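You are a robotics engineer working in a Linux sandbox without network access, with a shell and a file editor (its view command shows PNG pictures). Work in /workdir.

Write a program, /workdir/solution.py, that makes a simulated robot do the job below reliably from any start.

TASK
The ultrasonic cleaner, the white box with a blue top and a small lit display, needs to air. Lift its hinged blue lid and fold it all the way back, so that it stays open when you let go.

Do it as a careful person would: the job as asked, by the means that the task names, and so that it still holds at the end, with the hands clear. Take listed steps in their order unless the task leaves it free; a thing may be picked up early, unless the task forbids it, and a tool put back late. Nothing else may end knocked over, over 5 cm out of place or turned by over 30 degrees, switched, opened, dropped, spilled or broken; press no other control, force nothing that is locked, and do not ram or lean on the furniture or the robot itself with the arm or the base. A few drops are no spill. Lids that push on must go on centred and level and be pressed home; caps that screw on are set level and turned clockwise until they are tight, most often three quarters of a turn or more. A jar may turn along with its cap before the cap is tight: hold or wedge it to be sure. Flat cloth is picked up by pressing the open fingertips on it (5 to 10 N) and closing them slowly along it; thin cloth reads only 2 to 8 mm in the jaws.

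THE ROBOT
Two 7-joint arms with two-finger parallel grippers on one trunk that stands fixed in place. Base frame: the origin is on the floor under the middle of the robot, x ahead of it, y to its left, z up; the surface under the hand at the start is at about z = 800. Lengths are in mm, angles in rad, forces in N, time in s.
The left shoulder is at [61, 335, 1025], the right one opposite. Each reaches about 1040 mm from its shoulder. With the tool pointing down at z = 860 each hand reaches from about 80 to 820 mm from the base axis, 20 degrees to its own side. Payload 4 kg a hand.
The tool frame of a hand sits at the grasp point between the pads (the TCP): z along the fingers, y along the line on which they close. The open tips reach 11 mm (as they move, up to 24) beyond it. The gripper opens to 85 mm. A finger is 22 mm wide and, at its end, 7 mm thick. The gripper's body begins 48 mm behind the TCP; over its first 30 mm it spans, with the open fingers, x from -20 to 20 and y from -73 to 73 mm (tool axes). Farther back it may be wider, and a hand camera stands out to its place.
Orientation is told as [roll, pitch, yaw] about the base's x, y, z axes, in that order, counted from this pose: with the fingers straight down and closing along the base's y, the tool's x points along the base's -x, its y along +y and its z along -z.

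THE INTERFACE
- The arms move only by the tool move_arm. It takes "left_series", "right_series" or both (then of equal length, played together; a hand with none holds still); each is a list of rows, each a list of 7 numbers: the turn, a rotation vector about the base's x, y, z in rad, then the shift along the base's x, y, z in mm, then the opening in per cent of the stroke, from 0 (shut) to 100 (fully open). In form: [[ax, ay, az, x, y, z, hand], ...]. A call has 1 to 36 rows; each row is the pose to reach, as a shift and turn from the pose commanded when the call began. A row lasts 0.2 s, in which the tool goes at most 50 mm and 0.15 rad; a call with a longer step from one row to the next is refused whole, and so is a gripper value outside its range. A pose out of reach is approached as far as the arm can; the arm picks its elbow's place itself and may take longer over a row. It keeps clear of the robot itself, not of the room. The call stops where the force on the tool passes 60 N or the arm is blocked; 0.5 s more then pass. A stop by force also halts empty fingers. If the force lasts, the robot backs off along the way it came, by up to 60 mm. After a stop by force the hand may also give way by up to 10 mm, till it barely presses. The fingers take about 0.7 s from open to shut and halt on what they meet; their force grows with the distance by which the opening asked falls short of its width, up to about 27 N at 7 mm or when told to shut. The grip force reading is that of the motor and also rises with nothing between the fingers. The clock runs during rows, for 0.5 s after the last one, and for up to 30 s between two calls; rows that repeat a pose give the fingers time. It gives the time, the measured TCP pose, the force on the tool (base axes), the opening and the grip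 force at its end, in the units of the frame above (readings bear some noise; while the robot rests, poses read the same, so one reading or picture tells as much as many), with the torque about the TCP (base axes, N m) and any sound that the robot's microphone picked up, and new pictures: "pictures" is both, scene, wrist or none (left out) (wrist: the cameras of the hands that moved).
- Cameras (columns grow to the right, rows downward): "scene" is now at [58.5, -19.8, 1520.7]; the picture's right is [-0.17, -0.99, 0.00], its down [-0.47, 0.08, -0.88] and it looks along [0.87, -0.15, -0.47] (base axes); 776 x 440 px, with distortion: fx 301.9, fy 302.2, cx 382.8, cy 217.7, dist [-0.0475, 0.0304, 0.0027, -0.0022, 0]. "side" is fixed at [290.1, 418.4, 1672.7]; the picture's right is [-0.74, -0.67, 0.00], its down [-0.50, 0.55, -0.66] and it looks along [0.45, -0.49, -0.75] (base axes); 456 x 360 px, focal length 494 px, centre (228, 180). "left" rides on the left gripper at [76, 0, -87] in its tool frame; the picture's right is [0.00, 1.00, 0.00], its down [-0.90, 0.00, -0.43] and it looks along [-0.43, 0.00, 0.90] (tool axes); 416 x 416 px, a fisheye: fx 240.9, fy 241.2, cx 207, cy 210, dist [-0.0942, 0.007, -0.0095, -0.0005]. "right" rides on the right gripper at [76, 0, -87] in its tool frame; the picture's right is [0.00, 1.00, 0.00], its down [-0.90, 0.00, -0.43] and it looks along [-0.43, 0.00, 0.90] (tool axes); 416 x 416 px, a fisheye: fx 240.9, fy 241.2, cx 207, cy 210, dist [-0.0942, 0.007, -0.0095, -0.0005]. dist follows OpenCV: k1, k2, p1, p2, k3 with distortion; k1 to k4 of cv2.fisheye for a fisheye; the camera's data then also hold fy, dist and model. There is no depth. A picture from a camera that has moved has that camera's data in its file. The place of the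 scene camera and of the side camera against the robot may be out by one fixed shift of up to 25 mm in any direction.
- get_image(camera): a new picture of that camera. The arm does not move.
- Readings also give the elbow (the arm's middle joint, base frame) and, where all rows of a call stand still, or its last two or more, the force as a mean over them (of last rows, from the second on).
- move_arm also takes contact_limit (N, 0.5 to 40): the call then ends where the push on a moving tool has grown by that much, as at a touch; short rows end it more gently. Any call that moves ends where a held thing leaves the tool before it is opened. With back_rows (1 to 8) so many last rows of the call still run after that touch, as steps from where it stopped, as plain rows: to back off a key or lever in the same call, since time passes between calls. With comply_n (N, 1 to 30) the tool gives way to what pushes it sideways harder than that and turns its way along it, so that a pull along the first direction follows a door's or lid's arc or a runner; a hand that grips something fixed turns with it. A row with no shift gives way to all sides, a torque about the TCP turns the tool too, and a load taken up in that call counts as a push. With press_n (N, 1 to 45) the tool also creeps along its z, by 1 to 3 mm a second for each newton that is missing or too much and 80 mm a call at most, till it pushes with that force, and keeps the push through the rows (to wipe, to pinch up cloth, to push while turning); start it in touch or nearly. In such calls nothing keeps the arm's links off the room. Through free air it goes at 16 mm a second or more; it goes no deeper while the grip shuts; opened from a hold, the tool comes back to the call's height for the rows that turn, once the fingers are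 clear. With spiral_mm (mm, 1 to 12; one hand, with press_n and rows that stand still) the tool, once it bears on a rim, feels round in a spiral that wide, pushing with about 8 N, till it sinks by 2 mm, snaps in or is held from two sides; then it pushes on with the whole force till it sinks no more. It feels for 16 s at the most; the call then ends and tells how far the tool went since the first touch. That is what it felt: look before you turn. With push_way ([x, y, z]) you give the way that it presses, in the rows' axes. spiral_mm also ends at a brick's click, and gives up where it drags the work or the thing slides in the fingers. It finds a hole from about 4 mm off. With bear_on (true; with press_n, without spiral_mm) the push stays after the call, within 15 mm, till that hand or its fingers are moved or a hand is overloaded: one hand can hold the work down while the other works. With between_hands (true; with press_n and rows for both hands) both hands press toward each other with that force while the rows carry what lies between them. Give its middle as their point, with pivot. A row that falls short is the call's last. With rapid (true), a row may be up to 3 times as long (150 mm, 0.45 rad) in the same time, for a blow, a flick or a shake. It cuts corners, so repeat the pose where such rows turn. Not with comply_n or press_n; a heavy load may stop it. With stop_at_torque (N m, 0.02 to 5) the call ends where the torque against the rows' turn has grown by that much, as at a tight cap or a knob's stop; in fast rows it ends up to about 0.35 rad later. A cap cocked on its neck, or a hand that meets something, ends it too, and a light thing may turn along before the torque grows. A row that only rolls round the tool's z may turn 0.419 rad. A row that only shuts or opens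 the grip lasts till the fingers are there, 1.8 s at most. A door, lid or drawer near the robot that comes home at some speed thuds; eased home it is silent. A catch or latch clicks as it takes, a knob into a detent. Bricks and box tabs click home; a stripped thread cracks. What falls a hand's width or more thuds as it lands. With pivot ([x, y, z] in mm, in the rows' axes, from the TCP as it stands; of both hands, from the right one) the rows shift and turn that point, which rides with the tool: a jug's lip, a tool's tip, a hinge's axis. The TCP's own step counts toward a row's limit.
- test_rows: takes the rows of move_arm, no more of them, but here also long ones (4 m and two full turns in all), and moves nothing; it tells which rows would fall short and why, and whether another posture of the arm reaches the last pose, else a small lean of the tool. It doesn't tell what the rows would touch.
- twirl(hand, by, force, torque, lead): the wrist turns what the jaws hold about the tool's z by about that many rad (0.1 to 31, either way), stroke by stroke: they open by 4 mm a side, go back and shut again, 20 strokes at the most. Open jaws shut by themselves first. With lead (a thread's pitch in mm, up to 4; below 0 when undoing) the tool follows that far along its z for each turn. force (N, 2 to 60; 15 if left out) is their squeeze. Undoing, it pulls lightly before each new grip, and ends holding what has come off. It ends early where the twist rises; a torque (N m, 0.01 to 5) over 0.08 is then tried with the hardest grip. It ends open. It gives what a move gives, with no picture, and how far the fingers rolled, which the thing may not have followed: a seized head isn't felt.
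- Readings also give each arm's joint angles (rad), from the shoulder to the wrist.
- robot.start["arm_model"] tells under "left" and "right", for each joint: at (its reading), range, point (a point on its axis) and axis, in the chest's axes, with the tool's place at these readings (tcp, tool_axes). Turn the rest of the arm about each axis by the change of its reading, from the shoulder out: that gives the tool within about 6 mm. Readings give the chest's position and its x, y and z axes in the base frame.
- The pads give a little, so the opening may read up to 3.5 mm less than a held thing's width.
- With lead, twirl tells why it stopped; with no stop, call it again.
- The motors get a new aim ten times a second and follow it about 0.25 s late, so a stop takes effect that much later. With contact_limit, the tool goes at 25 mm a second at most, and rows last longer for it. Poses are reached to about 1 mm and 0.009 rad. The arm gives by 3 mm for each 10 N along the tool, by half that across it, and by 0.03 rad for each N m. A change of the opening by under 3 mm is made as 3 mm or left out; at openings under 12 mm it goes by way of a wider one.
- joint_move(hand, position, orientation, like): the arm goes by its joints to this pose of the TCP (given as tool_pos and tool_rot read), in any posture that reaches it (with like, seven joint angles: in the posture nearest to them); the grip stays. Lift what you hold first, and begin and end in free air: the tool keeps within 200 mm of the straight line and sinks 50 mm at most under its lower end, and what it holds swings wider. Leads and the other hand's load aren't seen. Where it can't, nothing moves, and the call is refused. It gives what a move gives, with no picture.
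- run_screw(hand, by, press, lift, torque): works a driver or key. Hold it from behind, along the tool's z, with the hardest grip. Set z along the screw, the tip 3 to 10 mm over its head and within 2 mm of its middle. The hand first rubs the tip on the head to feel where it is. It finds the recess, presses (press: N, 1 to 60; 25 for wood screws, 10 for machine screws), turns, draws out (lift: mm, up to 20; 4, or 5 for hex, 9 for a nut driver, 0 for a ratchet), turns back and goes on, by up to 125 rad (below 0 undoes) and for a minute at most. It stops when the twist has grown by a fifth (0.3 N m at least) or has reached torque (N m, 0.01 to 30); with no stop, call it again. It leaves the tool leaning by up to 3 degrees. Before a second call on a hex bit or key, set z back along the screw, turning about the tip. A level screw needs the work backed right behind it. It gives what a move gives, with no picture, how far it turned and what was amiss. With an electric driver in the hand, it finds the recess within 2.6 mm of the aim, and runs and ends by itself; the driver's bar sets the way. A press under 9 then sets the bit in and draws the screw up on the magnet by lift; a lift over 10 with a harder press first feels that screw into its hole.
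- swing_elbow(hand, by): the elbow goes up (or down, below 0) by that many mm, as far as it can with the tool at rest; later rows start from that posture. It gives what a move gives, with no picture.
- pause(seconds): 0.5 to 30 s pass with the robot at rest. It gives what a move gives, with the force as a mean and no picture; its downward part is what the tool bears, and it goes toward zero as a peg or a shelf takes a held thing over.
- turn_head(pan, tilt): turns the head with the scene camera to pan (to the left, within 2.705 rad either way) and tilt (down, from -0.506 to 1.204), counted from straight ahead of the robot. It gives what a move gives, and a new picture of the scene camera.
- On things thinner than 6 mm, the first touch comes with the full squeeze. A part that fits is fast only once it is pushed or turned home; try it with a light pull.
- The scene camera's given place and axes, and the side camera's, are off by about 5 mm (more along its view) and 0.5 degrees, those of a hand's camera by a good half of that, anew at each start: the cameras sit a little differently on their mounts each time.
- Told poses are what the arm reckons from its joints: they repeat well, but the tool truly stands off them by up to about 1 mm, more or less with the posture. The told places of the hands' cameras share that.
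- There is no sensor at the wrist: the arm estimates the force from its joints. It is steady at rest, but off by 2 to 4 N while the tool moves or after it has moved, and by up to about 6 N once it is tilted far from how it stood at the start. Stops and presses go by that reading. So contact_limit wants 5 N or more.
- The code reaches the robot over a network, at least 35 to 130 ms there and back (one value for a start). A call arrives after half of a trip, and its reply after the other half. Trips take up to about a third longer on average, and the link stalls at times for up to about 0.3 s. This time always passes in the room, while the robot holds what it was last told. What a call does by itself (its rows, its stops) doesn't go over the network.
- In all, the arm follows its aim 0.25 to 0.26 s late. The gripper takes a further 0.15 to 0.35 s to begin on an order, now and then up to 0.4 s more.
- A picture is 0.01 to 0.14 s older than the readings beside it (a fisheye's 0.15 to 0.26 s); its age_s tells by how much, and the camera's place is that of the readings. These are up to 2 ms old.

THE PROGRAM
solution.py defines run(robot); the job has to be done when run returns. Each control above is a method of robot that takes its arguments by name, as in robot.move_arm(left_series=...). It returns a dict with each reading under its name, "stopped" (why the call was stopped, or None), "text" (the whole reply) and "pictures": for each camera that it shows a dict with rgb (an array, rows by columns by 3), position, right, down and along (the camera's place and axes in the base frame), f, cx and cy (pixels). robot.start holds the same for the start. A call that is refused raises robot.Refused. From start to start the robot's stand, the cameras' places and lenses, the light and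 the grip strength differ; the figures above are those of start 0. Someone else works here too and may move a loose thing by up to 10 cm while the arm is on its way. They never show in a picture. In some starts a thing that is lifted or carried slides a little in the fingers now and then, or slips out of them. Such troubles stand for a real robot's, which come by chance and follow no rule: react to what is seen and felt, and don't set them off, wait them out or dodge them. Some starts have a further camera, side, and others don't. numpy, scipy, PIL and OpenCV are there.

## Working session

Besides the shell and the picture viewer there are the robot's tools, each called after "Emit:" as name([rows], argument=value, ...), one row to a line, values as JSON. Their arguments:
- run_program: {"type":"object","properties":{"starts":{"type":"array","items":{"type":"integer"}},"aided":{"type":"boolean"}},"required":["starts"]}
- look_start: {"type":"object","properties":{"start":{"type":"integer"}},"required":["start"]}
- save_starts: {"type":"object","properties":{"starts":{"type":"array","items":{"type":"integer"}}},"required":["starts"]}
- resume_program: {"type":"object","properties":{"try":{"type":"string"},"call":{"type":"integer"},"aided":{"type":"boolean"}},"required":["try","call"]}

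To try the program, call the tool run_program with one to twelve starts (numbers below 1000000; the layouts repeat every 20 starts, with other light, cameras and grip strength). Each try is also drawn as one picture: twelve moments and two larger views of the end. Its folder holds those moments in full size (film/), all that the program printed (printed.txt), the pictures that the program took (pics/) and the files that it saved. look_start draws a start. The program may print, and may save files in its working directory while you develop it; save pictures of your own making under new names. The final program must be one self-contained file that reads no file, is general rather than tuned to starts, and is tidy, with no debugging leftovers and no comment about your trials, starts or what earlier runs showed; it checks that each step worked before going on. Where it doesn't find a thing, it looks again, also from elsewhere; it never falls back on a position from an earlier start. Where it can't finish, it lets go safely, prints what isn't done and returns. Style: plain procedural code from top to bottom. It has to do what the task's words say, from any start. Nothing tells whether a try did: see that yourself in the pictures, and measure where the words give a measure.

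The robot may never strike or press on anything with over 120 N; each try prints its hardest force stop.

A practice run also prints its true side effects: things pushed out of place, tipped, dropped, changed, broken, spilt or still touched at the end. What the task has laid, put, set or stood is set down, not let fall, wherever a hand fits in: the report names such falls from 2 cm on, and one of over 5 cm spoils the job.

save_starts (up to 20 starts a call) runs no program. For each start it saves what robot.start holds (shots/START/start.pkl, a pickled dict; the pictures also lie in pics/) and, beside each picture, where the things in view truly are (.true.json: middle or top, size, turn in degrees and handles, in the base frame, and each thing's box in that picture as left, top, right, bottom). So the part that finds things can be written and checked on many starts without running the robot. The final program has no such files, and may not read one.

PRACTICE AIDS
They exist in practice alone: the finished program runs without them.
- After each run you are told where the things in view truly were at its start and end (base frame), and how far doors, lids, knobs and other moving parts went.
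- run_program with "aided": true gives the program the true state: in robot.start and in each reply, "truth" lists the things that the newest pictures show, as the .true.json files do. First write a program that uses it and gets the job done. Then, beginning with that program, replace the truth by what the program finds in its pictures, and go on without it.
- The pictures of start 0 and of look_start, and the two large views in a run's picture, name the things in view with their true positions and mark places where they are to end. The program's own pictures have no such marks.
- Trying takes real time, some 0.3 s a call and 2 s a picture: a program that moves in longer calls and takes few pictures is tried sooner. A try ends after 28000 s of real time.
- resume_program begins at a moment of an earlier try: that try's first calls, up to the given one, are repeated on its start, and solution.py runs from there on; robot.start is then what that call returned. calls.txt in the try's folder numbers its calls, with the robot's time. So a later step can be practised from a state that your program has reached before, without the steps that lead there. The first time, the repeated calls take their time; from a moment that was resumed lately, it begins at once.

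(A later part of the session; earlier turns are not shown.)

View /workdir/dev/zoom.png

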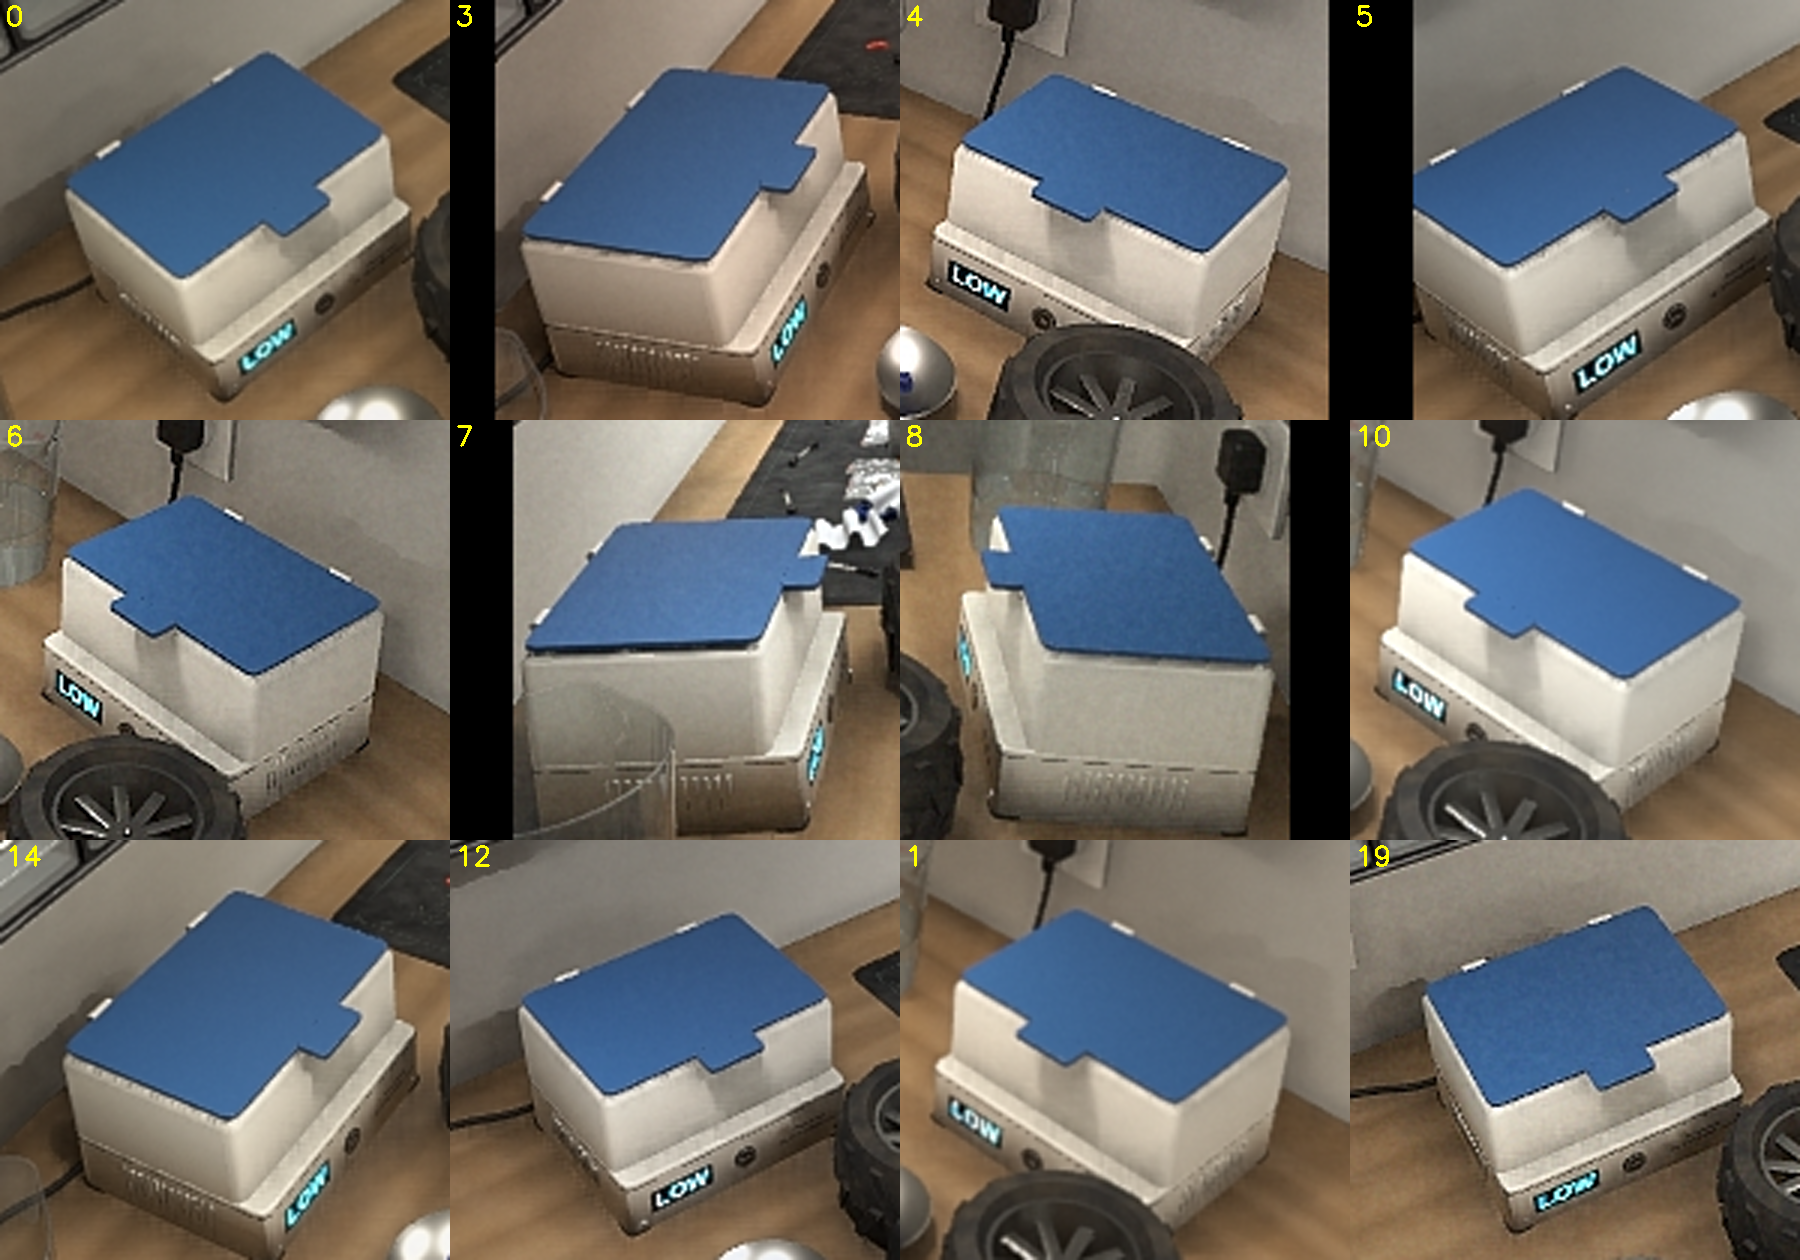

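```bash
cd /workdir; cat > dev/cam.py <<'E'
import numpy as np, cv2, pickle, json
def project(p, P):
    P=np.atleast_2d(np.asarray(P,float))-np.asarray(p['position'])
    x=P@np.asarray(p['right']); y=P@np.asarray(p['down']); z=P@np.asarray(p['along'])
    fy=p.get('fy',p['f']); d=p.get('dist')
    if p.get('model')=='fisheye':
        r=np.hypot(x,y)+1e-9; t=np.arctan2(r,z)
        td=t*(1+d[0]*t**2+d[1]*t**4+d[2]*t**6+d[3]*t**8)
        u,v=x/r*td,y/r*td
    else:
        u,v=x/z,y/z
        if d is not None:
            r2=u*u+v*v; k=1+d[0]*r2+d[1]*r2**2+d[4]*r2**3
            u,v=u*k+2*d[2]*u*v+d[3]*(r2+2*u*u), v*k+d[2]*(r2+2*v*v)+2*d[3]*u*v
    return np.stack([p['cx']+p['f']*u,p['cy']+fy*v],-1)
def rays(p, uv):
    uv=np.asarray(uv,float).reshape(-1,1,2)
    K=np.array([[p['f'],0,p['cx']],[0,p.get('fy',p['f']),p['cy']],[0,0,1.]])
    if p.get('model')=='fisheye': n=cv2.fisheye.undistortPoints(uv,K,np.asarray(p['dist'],float))
    else: n=cv2.undistortPoints(uv,K,np.asarray(p.get('dist',np.zeros(5)),float))
    n=n.reshape(-1,2)
    d=n[:,:1]*np.asarray(p['right'])+n[:,1:]*np.asarray(p['down'])+np.asarray(p['along'])
    return d/np.linalg.norm(d,axis=1,keepdims=True)
def tri(obs):
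    A=np.zeros((3,3));b=np.zeros(3)
    for o,d in obs:
        M=np.eye(3)-np.outer(d,d);A+=M;b+=M@o
    return np.linalg.solve(A,b)
def load(i):
    s=pickle.load(open(f'/workdir/shots/{i}/start.pkl','rb'))
    t=json.load(open(f'/workdir/shots/{i}/pics/000_scene.true.json'))['things']
    return s,[o for o in t if 'clean' in o['name']][0]
def ortho(p,O,U,V,nu,nv):
    g=np.asarray(O,float)+np.arange(nu)[None,:,None]*np.asarray(U,float)+np.arange(nv)[:,None,None]*np.asarray(V,float)
    uv=project(p,g.reshape(-1,3)).reshape(nv,nu,2).astype(np.float32)
    return cv2.remap(p['rgb'][:,:,::-1].copy(),uv[...,0],uv[...,1],cv2.INTER_CUBIC)
E
cd dev; python3 -c "
from cam import *
ims=[]
for i in range(20):
    s,t=load(i); y=t['centre'][1]
    im=ortho(s['pictures']['side'],[1040,y+120,918.5],[0,-0.5,0],[-0.5,0,0],480,460)
    hsv=cv2.cvtColor(im,cv2.COLOR_BGR2HSV)
    m=((hsv[...,0]>95)&(hsv[...,0]<120)&(hsv[...,1]>100)).astype(np.uint8)
    n,l,st,c=cv2.connectedComponentsWithStats(m);k=1+np.argmax(st[1:,4]);m=l==k
    w=m.sum(1)*.5; rows=np.where(w>100)[0]; tab=np.where(w>20)[0]; cols=np.where(m.sum(0)*.5>60)[0]
    print(i,'back',1040-rows[0]*.5,'front',1040-rows[-1]*.5,'tab',1040-tab[-1]*.5,'y',120-cols[0]*.5,120-cols[-1]*.5,'tabw',w[(rows[-1]+tab[-1])//2])
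    ims.append(im)
cv2.imwrite('o.png',np.vstack([np.hstack(ims[j:j+4]) for j in range(0,8,4)]))
# cabinet front: ortho view in several planes x
ims=[]
for x in (930,950,970):
  row=[]
  for i,c in ((4,'side'),(11,'side'),(6,'side'),(2,'scene')):
    s,t=load(i); y=t['centre'][1]
    im=ortho(s['pictures'][c],[x,y+400,1450],[0,-1.4,0],[0,0,-1.4],430,330)
    for z in range(1000,1450,100): cv2.line(im,(0,int((1450-z)/1.4)),(430,int((1450-z)/1.4)),(0,255,0),1); cv2.putText(im,str(z),(0,int((1450-z)/1.4)),0,.4,(0,255,0))
    for yy in range(-200,400,100): cv2.line(im,(int((400-yy)/1.4),0),(int((400-yy)/1.4),330),(0,255,0),1); cv2.putText(im,str(yy),(int((400-yy)/1.4),10),0,.4,(0,255,0))
    row.append(im)
  ims.append(np.hstack(row))
cv2.imwrite('o2.png',np.vstack(ims))
"
```

```text
0 back 996.5 front 871.0 tab 850.0 y 80.5 -99.5 tabw 42.0
1 back 1018.5 front 890.5 tab 870.5 y 102.0 -81.5 tabw 43.5
2 back 1008.0 front 882.5 tab 861.5 y 74.5 -105.0 tabw 42.5
3 back 999.0 front 873.0 tab 853.0 y 78.5 -104.0 tabw 44.5
4 back 1038.0 front 905.5 tab 885.0 y 99.5 -86.0 tabw 45.0
5 back 1018.0 front 889.0 tab 868.5 y 92.0 -90.5 tabw 45.0
6 back 1037.0 front 904.0 tab 884.0 y 117.0 -72.0 tabw 47.5
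7 back 1003.0 front 874.0 tab 852.5 y 71.5 -114.5 tabw 49.5
8 back 1012.5 front 882.0 tab 861.5 y 120.0 -48.0 tabw 48.5
9 back 1013.5 front 886.0 tab 865.5 y 74.0 -106.5 tabw 43.0
10 back 1016.5 front 886.5 tab 866.0 y 113.5 -71.5 tabw 45.5
11 back 1000.5 front 875.0 tab 854.5 y 76.0 -105.0 tabw 43.5
12 back 1009.5 front 880.0 tab 859.0 y 76.5 -106.5 tabw 44.5
13 back 1015.0 front 886.0 tab 865.5 y 109.0 -74.5 tabw 43.5
14 back 1003.0 front 875.0 tab 854.5 y 71.0 -114.0 tabw 46.0
15 back 1007.5 front 880.0 tab 859.5 y 76.5 -105.5 tabw 44.0
16 back 1017.0 front 892.5 tab 872.5 y 86.5 -92.5 tabw 42.0
17 back 1010.0 front 881.0 tab 860.0 y 93.0 -90.0 tabw 44.0
18 back 1010.5 front 883.0 tab 862.5 y 54.5 -119.5 tabw 45.5
19 back 1000.5 front 872.0 tab 851.5 y 88.5 -93.0 tabw 43.5
```

View /workdir/dev/o2.png

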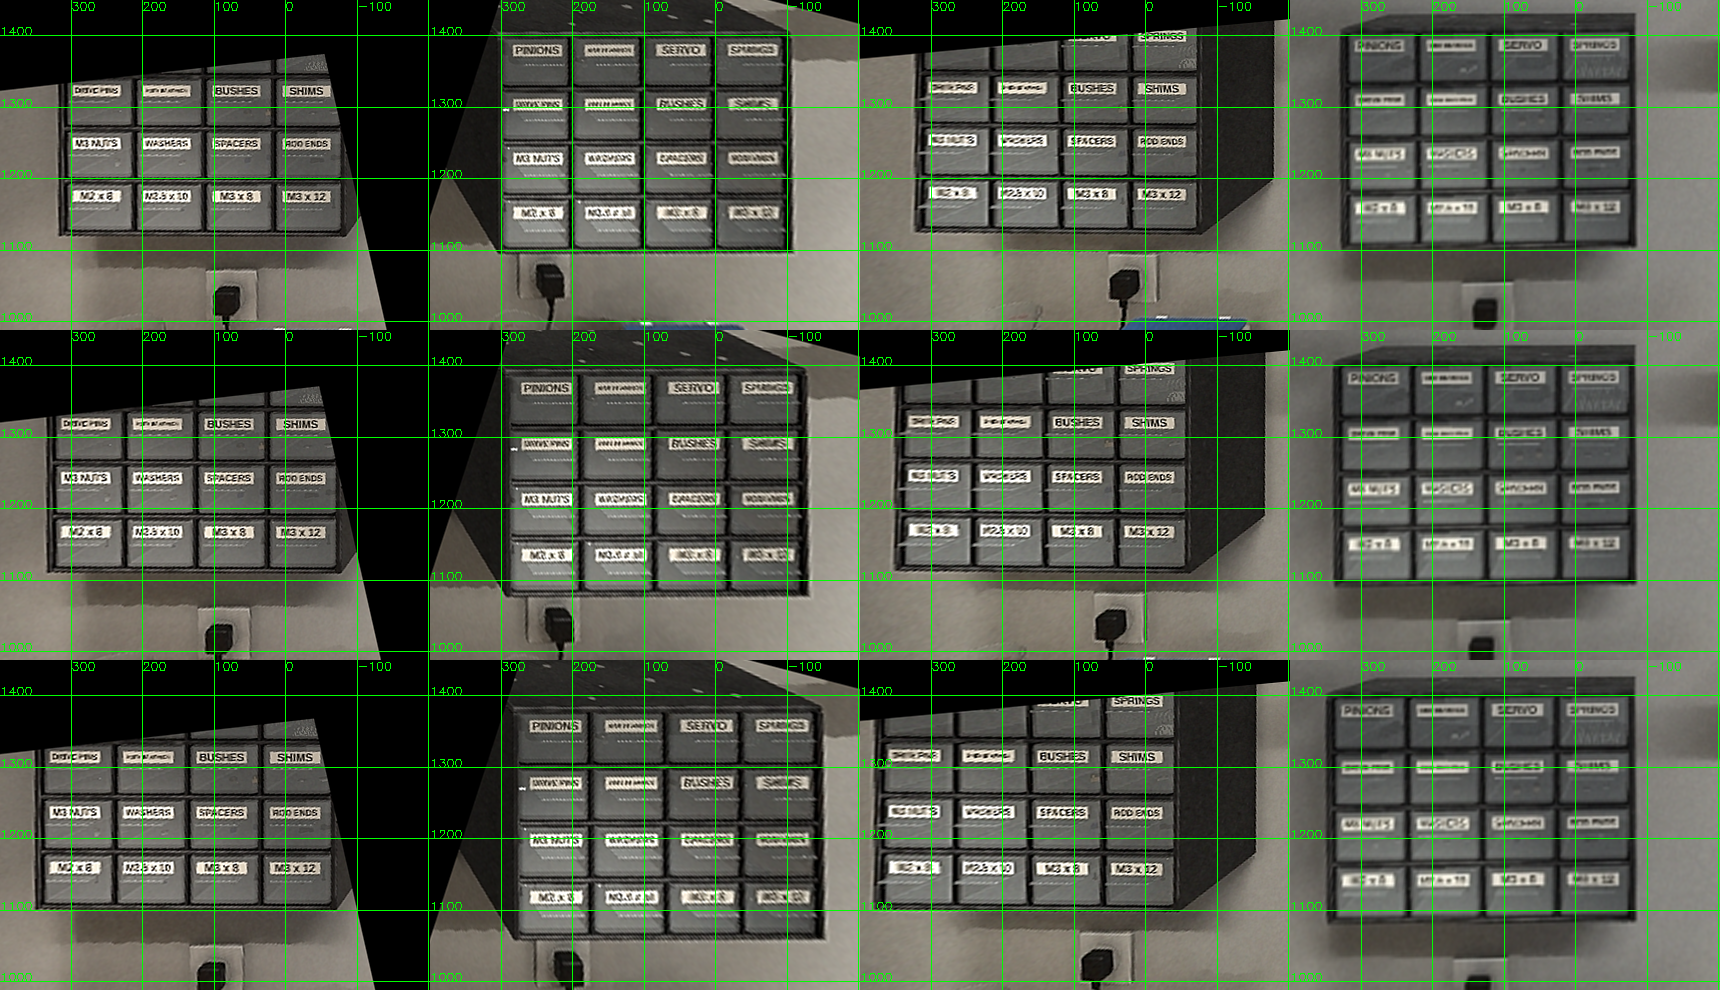

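```bash
cd /workdir; cat > solution.py <<'E'
import numpy as np, pickle
from scipy.spatial.transform import Rotation as Rot
R0 = np.diag([-1., 1., -1.])
def pose(s, h):
    return np.array(s[h+'_tool_pos'], float), Rot.from_euler('xyz', s[h+'_tool_rot']).as_matrix() @ R0
def aim(dip, yaw=0.):
    d=np.radians(dip)
    z=np.array([np.cos(d),0,-np.sin(d)]); x=np.array([np.sin(d),0,np.cos(d)])
    return Rot.from_euler('z',yaw,degrees=True).as_matrix()@np.stack([x,np.cross(z,x),z],1)
LOG=[]
def go(robot,s,h,way,grip,step=30,turn=0.12,**kw):
    p0,r0=pose(s,h); rows=[]; p,r=p0,r0
    for q,t in way:
        v=Rot.from_matrix(t@r.T).as_rotvec()
        n=int(max(1,np.ceil(np.linalg.norm(q-p)/step),np.ceil(np.linalg.norm(v)/turn)))
        for k in range(1,n+1):
            rk=Rot.from_rotvec(v*k/n).as_matrix()@r
            rows.append([*Rot.from_matrix(rk@r0.T).as_rotvec(),*(p+(q-p)*k/n-p0),grip])
        p,r=q,t
    rows=[[float(a) for a in x] for x in rows]
    s=robot.move_arm(**{h+'_series':rows},**kw)
    print('t',s['time'],'n',len(rows),'want',np.round(p),'got',s[h+'_tool_pos'],'rerr',round(float(Rot.from_matrix(pose(s,h)[1]@r.T).magnitude()),3),'F',s[h+'_contact_force'],'j',s[h+'_joint angles'],'el',s[h+'_elbow'],s['stopped'],[ (o['now']) for o in s.get('truth',[]) if o['name']=='cleaner lid'][:1], [l for l in s['text'].split('\n') if 'sound' in l.lower()])
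    LOG.append(s)
    return s
def run(robot):
    s=robot.start
    lid=[o for o in s['truth'] if o['name']=='cleaner lid'][0]
    H=np.array(lid['pivot'])
    h='left' if H[1]>0 else 'right'; o='right' if h=='left' else 'left'; sg=1 if h=='left' else -1
    p,r=pose(s,o)
    s=go(robot,s,o,[(np.array([350,-sg*300.,p[2]]),r)],100)
    p,r=pose(s,h)
    for k in range(2):
        p,r=pose(s,h)
        s=go(robot,s,h,[(p,Rot.from_euler('z',sg*np.pi/2).as_matrix()@r)],0,turn=0.14)
    s=go(robot,s,h,[(H+[-330,0,190],aim(45))],0,pictures='both')
    s=go(robot,s,h,[(H+[-200,0,130],aim(35))],0,pictures='both')
    s=go(robot,s,h,[(H+[-260,0,70],aim(20))],0,pictures='both')
    s=go(robot,s,h,[(H+[-200,0,-10],aim(20))],0,pictures='both')
    def tip(th,r,dip):
        R=aim(dip); t=np.radians(th)
        return H+[-r*np.cos(t),0,r*np.sin(t)]-R[:,2]*20-R[:,0]*11, R
    s=go(robot,s,h,[tip(-4,136,20)],0,step=10,contact_limit=8,pictures='both')
    for a,b in ((0,10),(10,30),(30,50),(50,70),(70,85),(85,92),(92,97)):
        way=[tip(t,np.interp(t,[0,15,40,70,100],[136,134,115,85,75]),np.interp(t,[0,10,50],[20,20,0])) for t in np.linspace(a,b,6)[1:]]
        s=go(robot,s,h,way,0,step=10,contact_limit=10,pictures='both')
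    p,r=pose(s,h)
    s=go(robot,s,h,[(p+[-100,0,0],r)],0,pictures='both')
    s=go(robot,s,h,[(H+[-260,0,70],aim(0))],0,pictures='both')
    print(s['text'])
    pickle.dump(LOG,open('log.pkl','wb'))
E
```

```text
(no output)
```

Emit:
run_program(starts=[0], aided=true)

```text
start 0: the program ran to its end; ended at 35 s after 17 calls; force stops 0; side effects: none; picture: runs/002_start0/film.png
truly, at the start (base frame, mm): cleaner lid middle [926.0, 50.0, 917.0], turned to -0.0 degrees (shut 0.0, open 100.0); rear right wheel hub middle [513.0, -334.0, 854.0], turned to 0.0 degrees (shut 0.0, open 360.0); heat-shrink sleeve middle [532.0, -247.0, 805.0], turned -94.0 degrees; spare 56-tooth spur gear middle [600.0, -90.0, 804.0], turned -90.0 degrees; sponge middle [530.0, 370.0, 816.0]
truly, at the end (base frame, mm): cleaner lid middle [1009.0, 50.0, 983.0], turned to 99.7 degrees (shut 0.0, open 100.0); truck wheel middle [755.0, -50.0, 843.0], turned -90.0 degrees; wheel nut middle [731.0, 91.0, 808.0], turned -90.0 degrees; wheel nut middle [749.0, 91.0, 808.0], turned -90.0 degrees; steel parts dish middle [740.0, 100.0, 810.0], turned -90.0 degrees; wheel nut middle [731.0, 109.0, 808.0], turned -90.0 degrees; wheel nut middle [749.0, 109.0, 808.0], turned -90.0 degrees; cleaner start key middle [848.0, 48.0, 824.0], slid to -0.0 (shut 0.0, open 2.0); paint brush middle [645.0, 130.0, 808.0], turned -88.0 degrees; spare 58-tooth spur gear middle [620.0, -10.0, 804.0], turned -90.0 degrees; ultrasonic cleaner middle [922.0, 50.0, 856.0], turned -90.0 degrees; spare 56-tooth spur gear middle [600.0, -90.0, 804.0], turned -90.0 degrees; bottom right small parts cabinet drawer middle [985.0, 24.0, 1129.0], slid to 0.0 (shut 0.0, open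 125.0); bottom third small parts cabinet drawer middle [985.0, 121.0, 1129.0], slid to 0.0 (shut 0.0, open 125.0); kitchen scale tare button middle [634.0, 285.0, 819.0], slid to -0.0 (shut 0.0, open 2.0); 12 mm socket screw middle [797.0, -206.0, 804.0], turned -90.0 degrees
truly, parts that move: cleaner lid turns from 0 (shut) to 100 (open) degrees: -0 at the start, -0 to 100 on the way, 99.7 at the end; rear right wheel hub turns from 0 (shut) to 360 (open) degrees: 0 at the start, 0 to 0 on the way, 0 at the end; rear outer door latch turns from 0 (shut) to 90 (open) degrees: 0 at the start, 0 to 0 on the way, 0 at the end; bottom right small parts cabinet drawer slides from 0 (shut) to 125 (open) mm: 0 at the start, 0 to 0 on the way, 0 at the end; bottom third small parts cabinet drawer slides from 0 (shut) to 125 (open) mm: 0 at the start, 0 to 0 on the way, 0 at the end; cleaner start key slides from 0 (shut) to 2 (open) mm: -0 at the start, -0 to -0 on the way, -0 at the end; third right small parts cabinet drawer slides from 0 (shut) to 125 (open) mm: 0 at the start, 0 to 0 on the way, 0 at the end; kitchen scale tare button slides from 0 (shut) to 2 (open) mm: -0 at the start, -0 to -0 on the way, -0 at the end
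309, -1.998] el [254.1, -39.1, 1080.0] None [-0.0] []
t 20.1 n 6 want [841.  50. 935.] got [840.6, 49.9, 934.2] rerr 0.002 F [-4.0, -1.1, -1.4] j [1.1, 1.339, 1.307, 1.438, 0.749, -0.297, -1.967] el [256.1, -31.0, 1116.0] None [11.5] []
t 22.5 n 5 want [868.  50. 969.] got [867.9, 50.2, 969.8] rerr 0.004 F [-3.7, -0.9, -1.3] j [1.094, 1.497, 1.499, 1.389, 0.497, -0.314, -1.95] el [263.0, -38.0, 1050.1] None [31.9] []
t 24.8 n 5 want [909.  50. 984.] got [908.4, 49.5, 983.2] rerr 0.003 F [-4.5, -0.9, -1.9] j [1.011, 1.703, 1.71, 1.229, 0.227, -0.216, -1.976] el [291.9, -16.0, 962.9] None [52.1] []
t 27.1 n 5 want [947.  50. 984.] got [947.2, 50.6, 984.3] rerr 0.004 F [-3.6, -1.7, -0.4] j [0.909, 1.681, 1.7, 1.056, 0.222, -0.15, -1.955] el [326.0, 8.1, 972.0] None [73.5] []
t 28.7 n 5 want [969.  50. 984.] got [968.9, 49.1, 984.3] rerr 0.003 F [-4.4, -1.6, -1.4] j [0.848, 1.66, 1.672, 0.927, 0.234, -0.073, -1.936] el [345.9, 23.9, 981.0] None [87.8] []
t 30.3 n 5 want [979.  50. 982.] got [978.7, 50.8, 980.8] rerr 0.004 F [-5.8, -1.8, -0.3] j [0.817, 1.665, 1.682, 0.881, 0.223, -0.065, -1.936] el [354.9, 32.8, 979.1] None [96.7] []
t 31.9 n 5 want [985.  50. 979.] got [984.0, 49.4, 981.3] rerr 0.004 F [-8.8, -1.7, 0.7] j [0.801, 1.656, 1.667, 0.834, 0.23, -0.026, -1.927] el [360.0, 38.2, 983.2] None [100.0] []
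t 33.3 n 4 want [884.  49. 981.] got [885.3, 49.8, 979.7] rerr 0.004 F [-3.5, -0.7, -1.2] j [1.065, 1.744, 1.747, 1.325, 0.281, -0.26, -2.075] el [272.1, -25.0, 947.0] None [99.7] []
t 34.9 n 5 want [736.  50. 985.] got [735.3, 50.3, 985.0] rerr 0.005 F [-3.0, -0.7, -1.2] j [1.401, 1.787, 1.719, 1.836, 0.251, -0.445, -2.032] el [141.9, -72.1, 929.1] None [99.7] []
time: 34.9
left_tool_pos: [735.3, 50.3, 985.0]
left_tool_rot: [-2.316, 1.566, 0.824]
left_contact_force: [-3.0, -0.7, -1.2]
left_torque: [-0.05, -0.3, -0.17]
left_finger_gap: 0.0
left_gripper_force: 19.8
left_joint angles: [1.401, 1.787, 1.719, 1.836, 0.251, -0.445, -2.032]
left_elbow: [141.9, -72.1, 929.1]
right_tool_pos: [350.1, -300.0, 1181.2]
right_tool_rot: [0.0, 0.0, 0.0]
right_contact_force: [0.7, -0.4, -0.1]
right_torque: [0.11, 0.18, 0.07]
right_finger_gap: 85.2
right_gripper_force: 0.0
right_joint angles: [0.293, -0.051, 0.182, 1.477, 0.009, 1.717, 3.03]
right_elbow: [42.1, -341.0, 1445.0]
left joints allow a turn about the tool's z of: [1.396, -5.236]
chest position: [-0.2, 0.1, 1024.9]
chest axes: [[1.0, 0.0, 0.0], [0.0, 1.0, 0.0], [0.0, 0.0, 1.0]]
head pan, tilt: [-0.171, 0.492]
```

View /workdir/runs/002_start0/film.png

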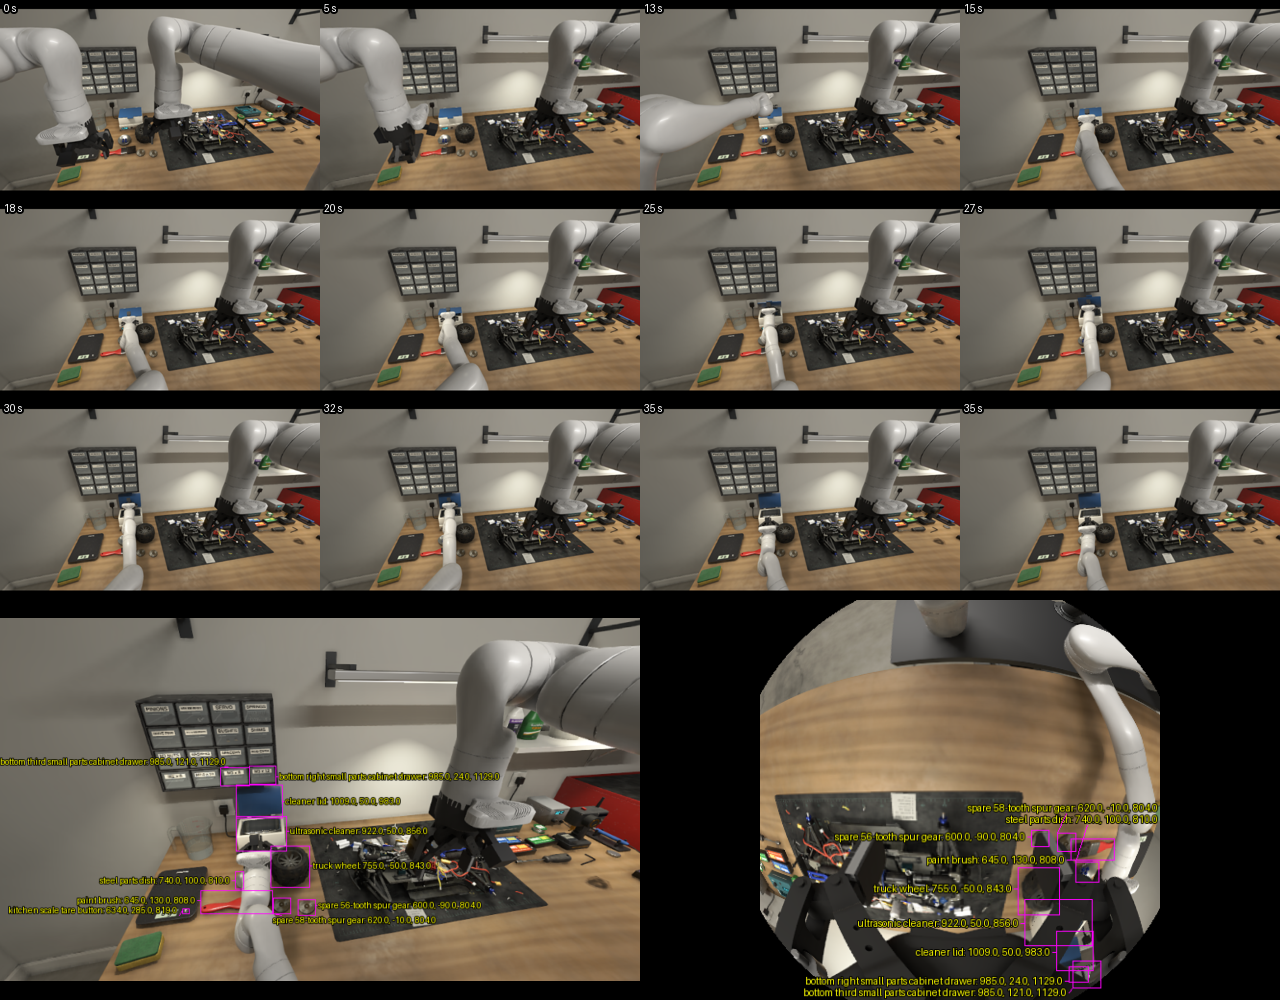

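```bash
cd /workdir; ls runs/002_start0 runs/002_start0/*/; cat runs/002_start0/printed.txt | head -12; cat runs/002_start0/calls.txt
```

```text
runs/002_start0:
calls.txt
film
film.png
log.pkl
pics
printed.txt
solution.py

runs/002_start0/film/:
00_0s.png
01_5s.png
02_13s.png
03_15s.png
04_18s.png
05_20s.png
06_25s.png
07_27s.png
08_30s.png
09_32s.png
10_35s.png
11_35s.png

runs/002_start0/pics/:
000_left.json
000_left.png
000_right.json
000_right.png
000_scene.json
000_scene.png
000_side.json
000_side.png
005_left.json
005_left.png
005_scene.json
005_scene.png
006_left.json
006_left.png
006_scene.json
006_scene.png
007_left.json
007_left.png
007_scene.json
007_scene.png
008_left.json
008_left.png
008_scene.json
008_scene.png
009_left.json
009_left.png
009_scene.json
009_scene.png
010_left.json
010_left.png
010_scene.json
010_scene.png
011_left.json
011_left.png
011_scene.json
011_scene.png
012_left.json
012_left.png
012_scene.json
012_scene.png
013_left.json
013_left.png
013_scene.json
013_scene.png
014_left.json
014_left.png
014_scene.json
014_scene.png
015_left.json
015_left.png
015_scene.json
015_scene.png
016_left.json
016_left.png
016_scene.json
016_scene.png
017_left.json
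017_left.png
017_scene.json
017_scene.png
018_left.json
018_left.png
018_scene.json
018_scene.png
t 2.1 n 7 want [ 350. -300. 1181.] got [350.0, -300.2, 1181.2] rerr 0.001 F [-0.4, 0.4, 0.6] j [0.293, -0.052, 0.183, 1.477, 0.009, 1.716, 3.032] el [42.1, -341.0, 1445.0] None [-0.0] []
t 5.1 n 12 want [ 349.  141. 1159.] got [349.3, 140.8, 1158.5] rerr 0.004 F [-2.2, -0.8, 0.9] j [0.237, 0.096, -0.386, 1.407, 0.038, 1.649, 0.951] el [98.0, 326.9, 1443.9] None [-0.0] []
t 8.0 n 12 want [ 349.  141. 1158.] got [349.3, 140.7, 1158.4] rerr 0.001 F [-1.7, 0.0, 0.2] j [0.325, 0.091, -0.279, 1.408, 0.023, 1.649, -0.602] el [95.8, 324.1, 1444.2] None [-0.0] []
t 11.0 n 12 want [ 666.   50. 1105.] got [666.0, 49.9, 1104.8] rerr 0.008 F [-2.7, -0.5, -0.1] j [0.552, 0.436, -0.112, 1.4, 0.724, 0.77, -1.031] el [213.8, 241.9, 1407.1] None [-0.0] []
t 12.6 n 5 want [ 796.   50. 1045.] got [796.2, 50.9, 1045.3] rerr 0.007 F [-3.1, -1.3, -0.1] j [0.567, 0.693, 0.08, 1.295, 0.979, 0.461, -1.274] el [289.9, 189.9, 1347.9] None [-0.0] []
t 14.6 n 3 want [736.  50. 985.] got [735.1, 48.1, 985.9] rerr 0.005 F [-3.2, -1.2, -0.2] j [1.354, 1.23, 1.431, 1.77, 0.766, -0.384, -1.927] el [156.1, -57.0, 1160.0] None [-0.0] []
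t 16.0 n 4 want [796.  50. 905.] got [797.0, 51.8, 904.0] rerr 0.002 F [-3.1, -1.1, -0.5] j [1.208, 1.436, 1.386, 1.597, 0.607, -0.387, -1.948] el [218.0, -57.1, 1075.1] None [-0.0] []
t 18.2 n 5 want [838.  50. 902.] got [838.0, 49.8, 902.7] rerr 0.007 F [-3.8, -0.5, 0.1] j [1.112, 1.424, 1.337, 1.442, 0.688, -0.309, -1.998] el [254.1, -39.1, 1080.0] None [-0.0] []
t 20.1 n 6 want [841.  50. 935.] got [840.6, 49.9, 934.2] rerr 0.002 F [-4.0, -1.1, -1.4] j [1.1, 1.339, 1.307, 1.438, 0.749, -0.297, -1.967] el [256.1, -31.0, 1116.0] None [11.5] []
t 22.5 n 5 want [868.  50. 969.] got [867.9, 50.2, 969.8] rerr 0.004 F [-3.7, -0.9, -1.3] j [1.094, 1.497, 1.499, 1.389, 0.497, -0.314, -1.95] el [263.0, -38.0, 1050.1] None [31.9] []
t 24.8 n 5 want [909.  50. 984.] got [908.4, 49.5, 983.2] rerr 0.003 F [-4.5, -0.9, -1.9] j [1.011, 1.703, 1.71, 1.229, 0.227, -0.216, -1.976] el [291.9, -16.0, 962.9] None [52.1] []
t 27.1 n 5 want [947.  50. 984.] got [947.2, 50.6, 984.3] rerr 0.004 F [-3.6, -1.7, -0.4] j [0.909, 1.681, 1.7, 1.056, 0.222, -0.15, -1.955] el [326.0, 8.1, 972.0] None [73.5] []
1 2.1 s move_arm
2 5.1 s move_arm
3 8.0 s move_arm
4 11.0 s move_arm
5 12.6 s move_arm
6 14.6 s move_arm
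7 16.0 s move_arm
8 18.2 s move_arm
9 20.1 s move_arm
10 22.5 s move_arm
11 24.8 s move_arm
12 27.1 s move_arm
13 28.7 s move_arm
14 30.3 s move_arm
15 31.9 s move_arm
16 33.3 s move_arm
17 34.9 s move_arm
```

```bash
cd /workdir; python3 -c "
import cv2,numpy as np
ims=[cv2.imread(f'runs/002_start0/pics/{k:03d}_left.png') for k in range(5,19)]
ims+= [ims[0]*0]*2
cv2.imwrite('dev/w.png',np.vstack([np.hstack(ims[j:j+4]) for j in range(0,16,4)]))
import pickle
L=pickle.load(open('runs/002_start0/log.pkl','rb'))
for o in L[-1]['truth']: print(o)
"
```

```text
{'name': 'cleaner lid', 'centre': [1009.0, 50.0, 983.0], 'handles': [[1022.0, 50.0, 1054.0]], 'moves': 'turns', 'axis': [0.0, 1.0, 0.0], 'pivot': [996.0, 50.0, 915.0], 'now': 99.7, 'shut_open': [0.0, 100.0]}
{'name': 'truck wheel', 'centre': [755.0, -50.0, 843.0], 'size': [142.0, 146.0, 86.0], 'yaw': -90.0, 'tilt': 0, 'foot_top_z': [800.0, 886.0]}
{'name': 'wheel nut', 'centre': [731.0, 91.0, 808.0], 'size': [11.0, 12.0, 8.0], 'yaw': -90.0, 'tilt': 0, 'foot_top_z': [804.0, 812.0]}
{'name': 'wheel nut', 'centre': [749.0, 91.0, 808.0], 'size': [11.0, 12.0, 8.0], 'yaw': -90.0, 'tilt': 0, 'foot_top_z': [804.0, 812.0]}
{'name': 'steel parts dish', 'centre': [740.0, 100.0, 810.0], 'size': [92.0, 90.0, 20.0], 'yaw': -90.0, 'tilt': 0, 'foot_top_z': [800.0, 820.0]}
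{'name': 'wheel nut', 'centre': [731.0, 109.0, 808.0], 'size': [11.0, 12.0, 8.0], 'yaw': -90.0, 'tilt': 0, 'foot_top_z': [804.0, 812.0]}
{'name': 'wheel nut', 'centre': [749.0, 109.0, 808.0], 'size': [11.0, 12.0, 8.0], 'yaw': -90.0, 'tilt': 0, 'foot_top_z': [804.0, 812.0]}
{'name': 'cleaner start key', 'centre': [848.0, 48.0, 824.0], 'handles': [[847.0, 48.0, 824.0]], 'moves': 'slides', 'axis': [1.0, 0.0, 0.0], 'now': -0.0, 'shut_open': [0.0, 2.0]}
{'name': 'paint brush', 'centre': [645.0, 130.0, 808.0], 'size': [220.0, 51.0, 17.0], 'yaw': -88.0, 'tilt': 0, 'foot_top_z': [800.0, 817.0], 'handles': [[643.0, 194.0, 808.0]]}
{'name': 'spare 58-tooth spur gear', 'centre': [620.0, -10.0, 804.0], 'size': [54.0, 54.0, 9.0], 'yaw': -90.0, 'tilt': 0, 'foot_top_z': [800.0, 809.0]}
{'name': 'ultrasonic cleaner', 'centre': [922.0, 50.0, 856.0], 'size': [186.0, 146.0, 112.0], 'yaw': -90.0, 'tilt': 0, 'foot_top_z': [800.0, 912.0]}
{'name': 'spare 56-tooth spur gear', 'centre': [600.0, -90.0, 804.0], 'size': [52.0, 52.0, 9.0], 'yaw': -90.0, 'tilt': 0, 'foot_top_z': [800.0, 809.0]}
{'name': 'bottom right small parts cabinet drawer', 'centre': [985.0, 24.0, 1129.0], 'handles': [[902.0, 24.0, 1144.0]], 'moves': 'slides', 'axis': [-1.0, 0.0, 0.0], 'now': 0.0, 'shut_open': [0.0, 125.0]}
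{'name': 'bottom third small parts cabinet drawer', 'centre': [985.0, 121.0, 1129.0], 'handles': [[902.0, 121.0, 1144.0]], 'moves': 'slides', 'axis': [-1.0, 0.0, 0.0], 'now': 0.0, 'shut_open': [0.0, 125.0]}
{'name': 'kitchen scale tare button', 'centre': [634.0, 285.0, 819.0], 'handles': [[634.0, 285.0, 821.0]], 'moves': 'slides', 'axis': [0.0, 0.0, -1.0], 'now': -0.0, 'shut_open': [0.0, 2.0]}
{'name': '12 mm socket screw', 'centre': [797.0, -206.0, 804.0], 'size': [14.0, 12.0, 5.0], 'yaw': -90.0, 'tilt': 6, 'foot_top_z': [801.0, 808.0]}
```

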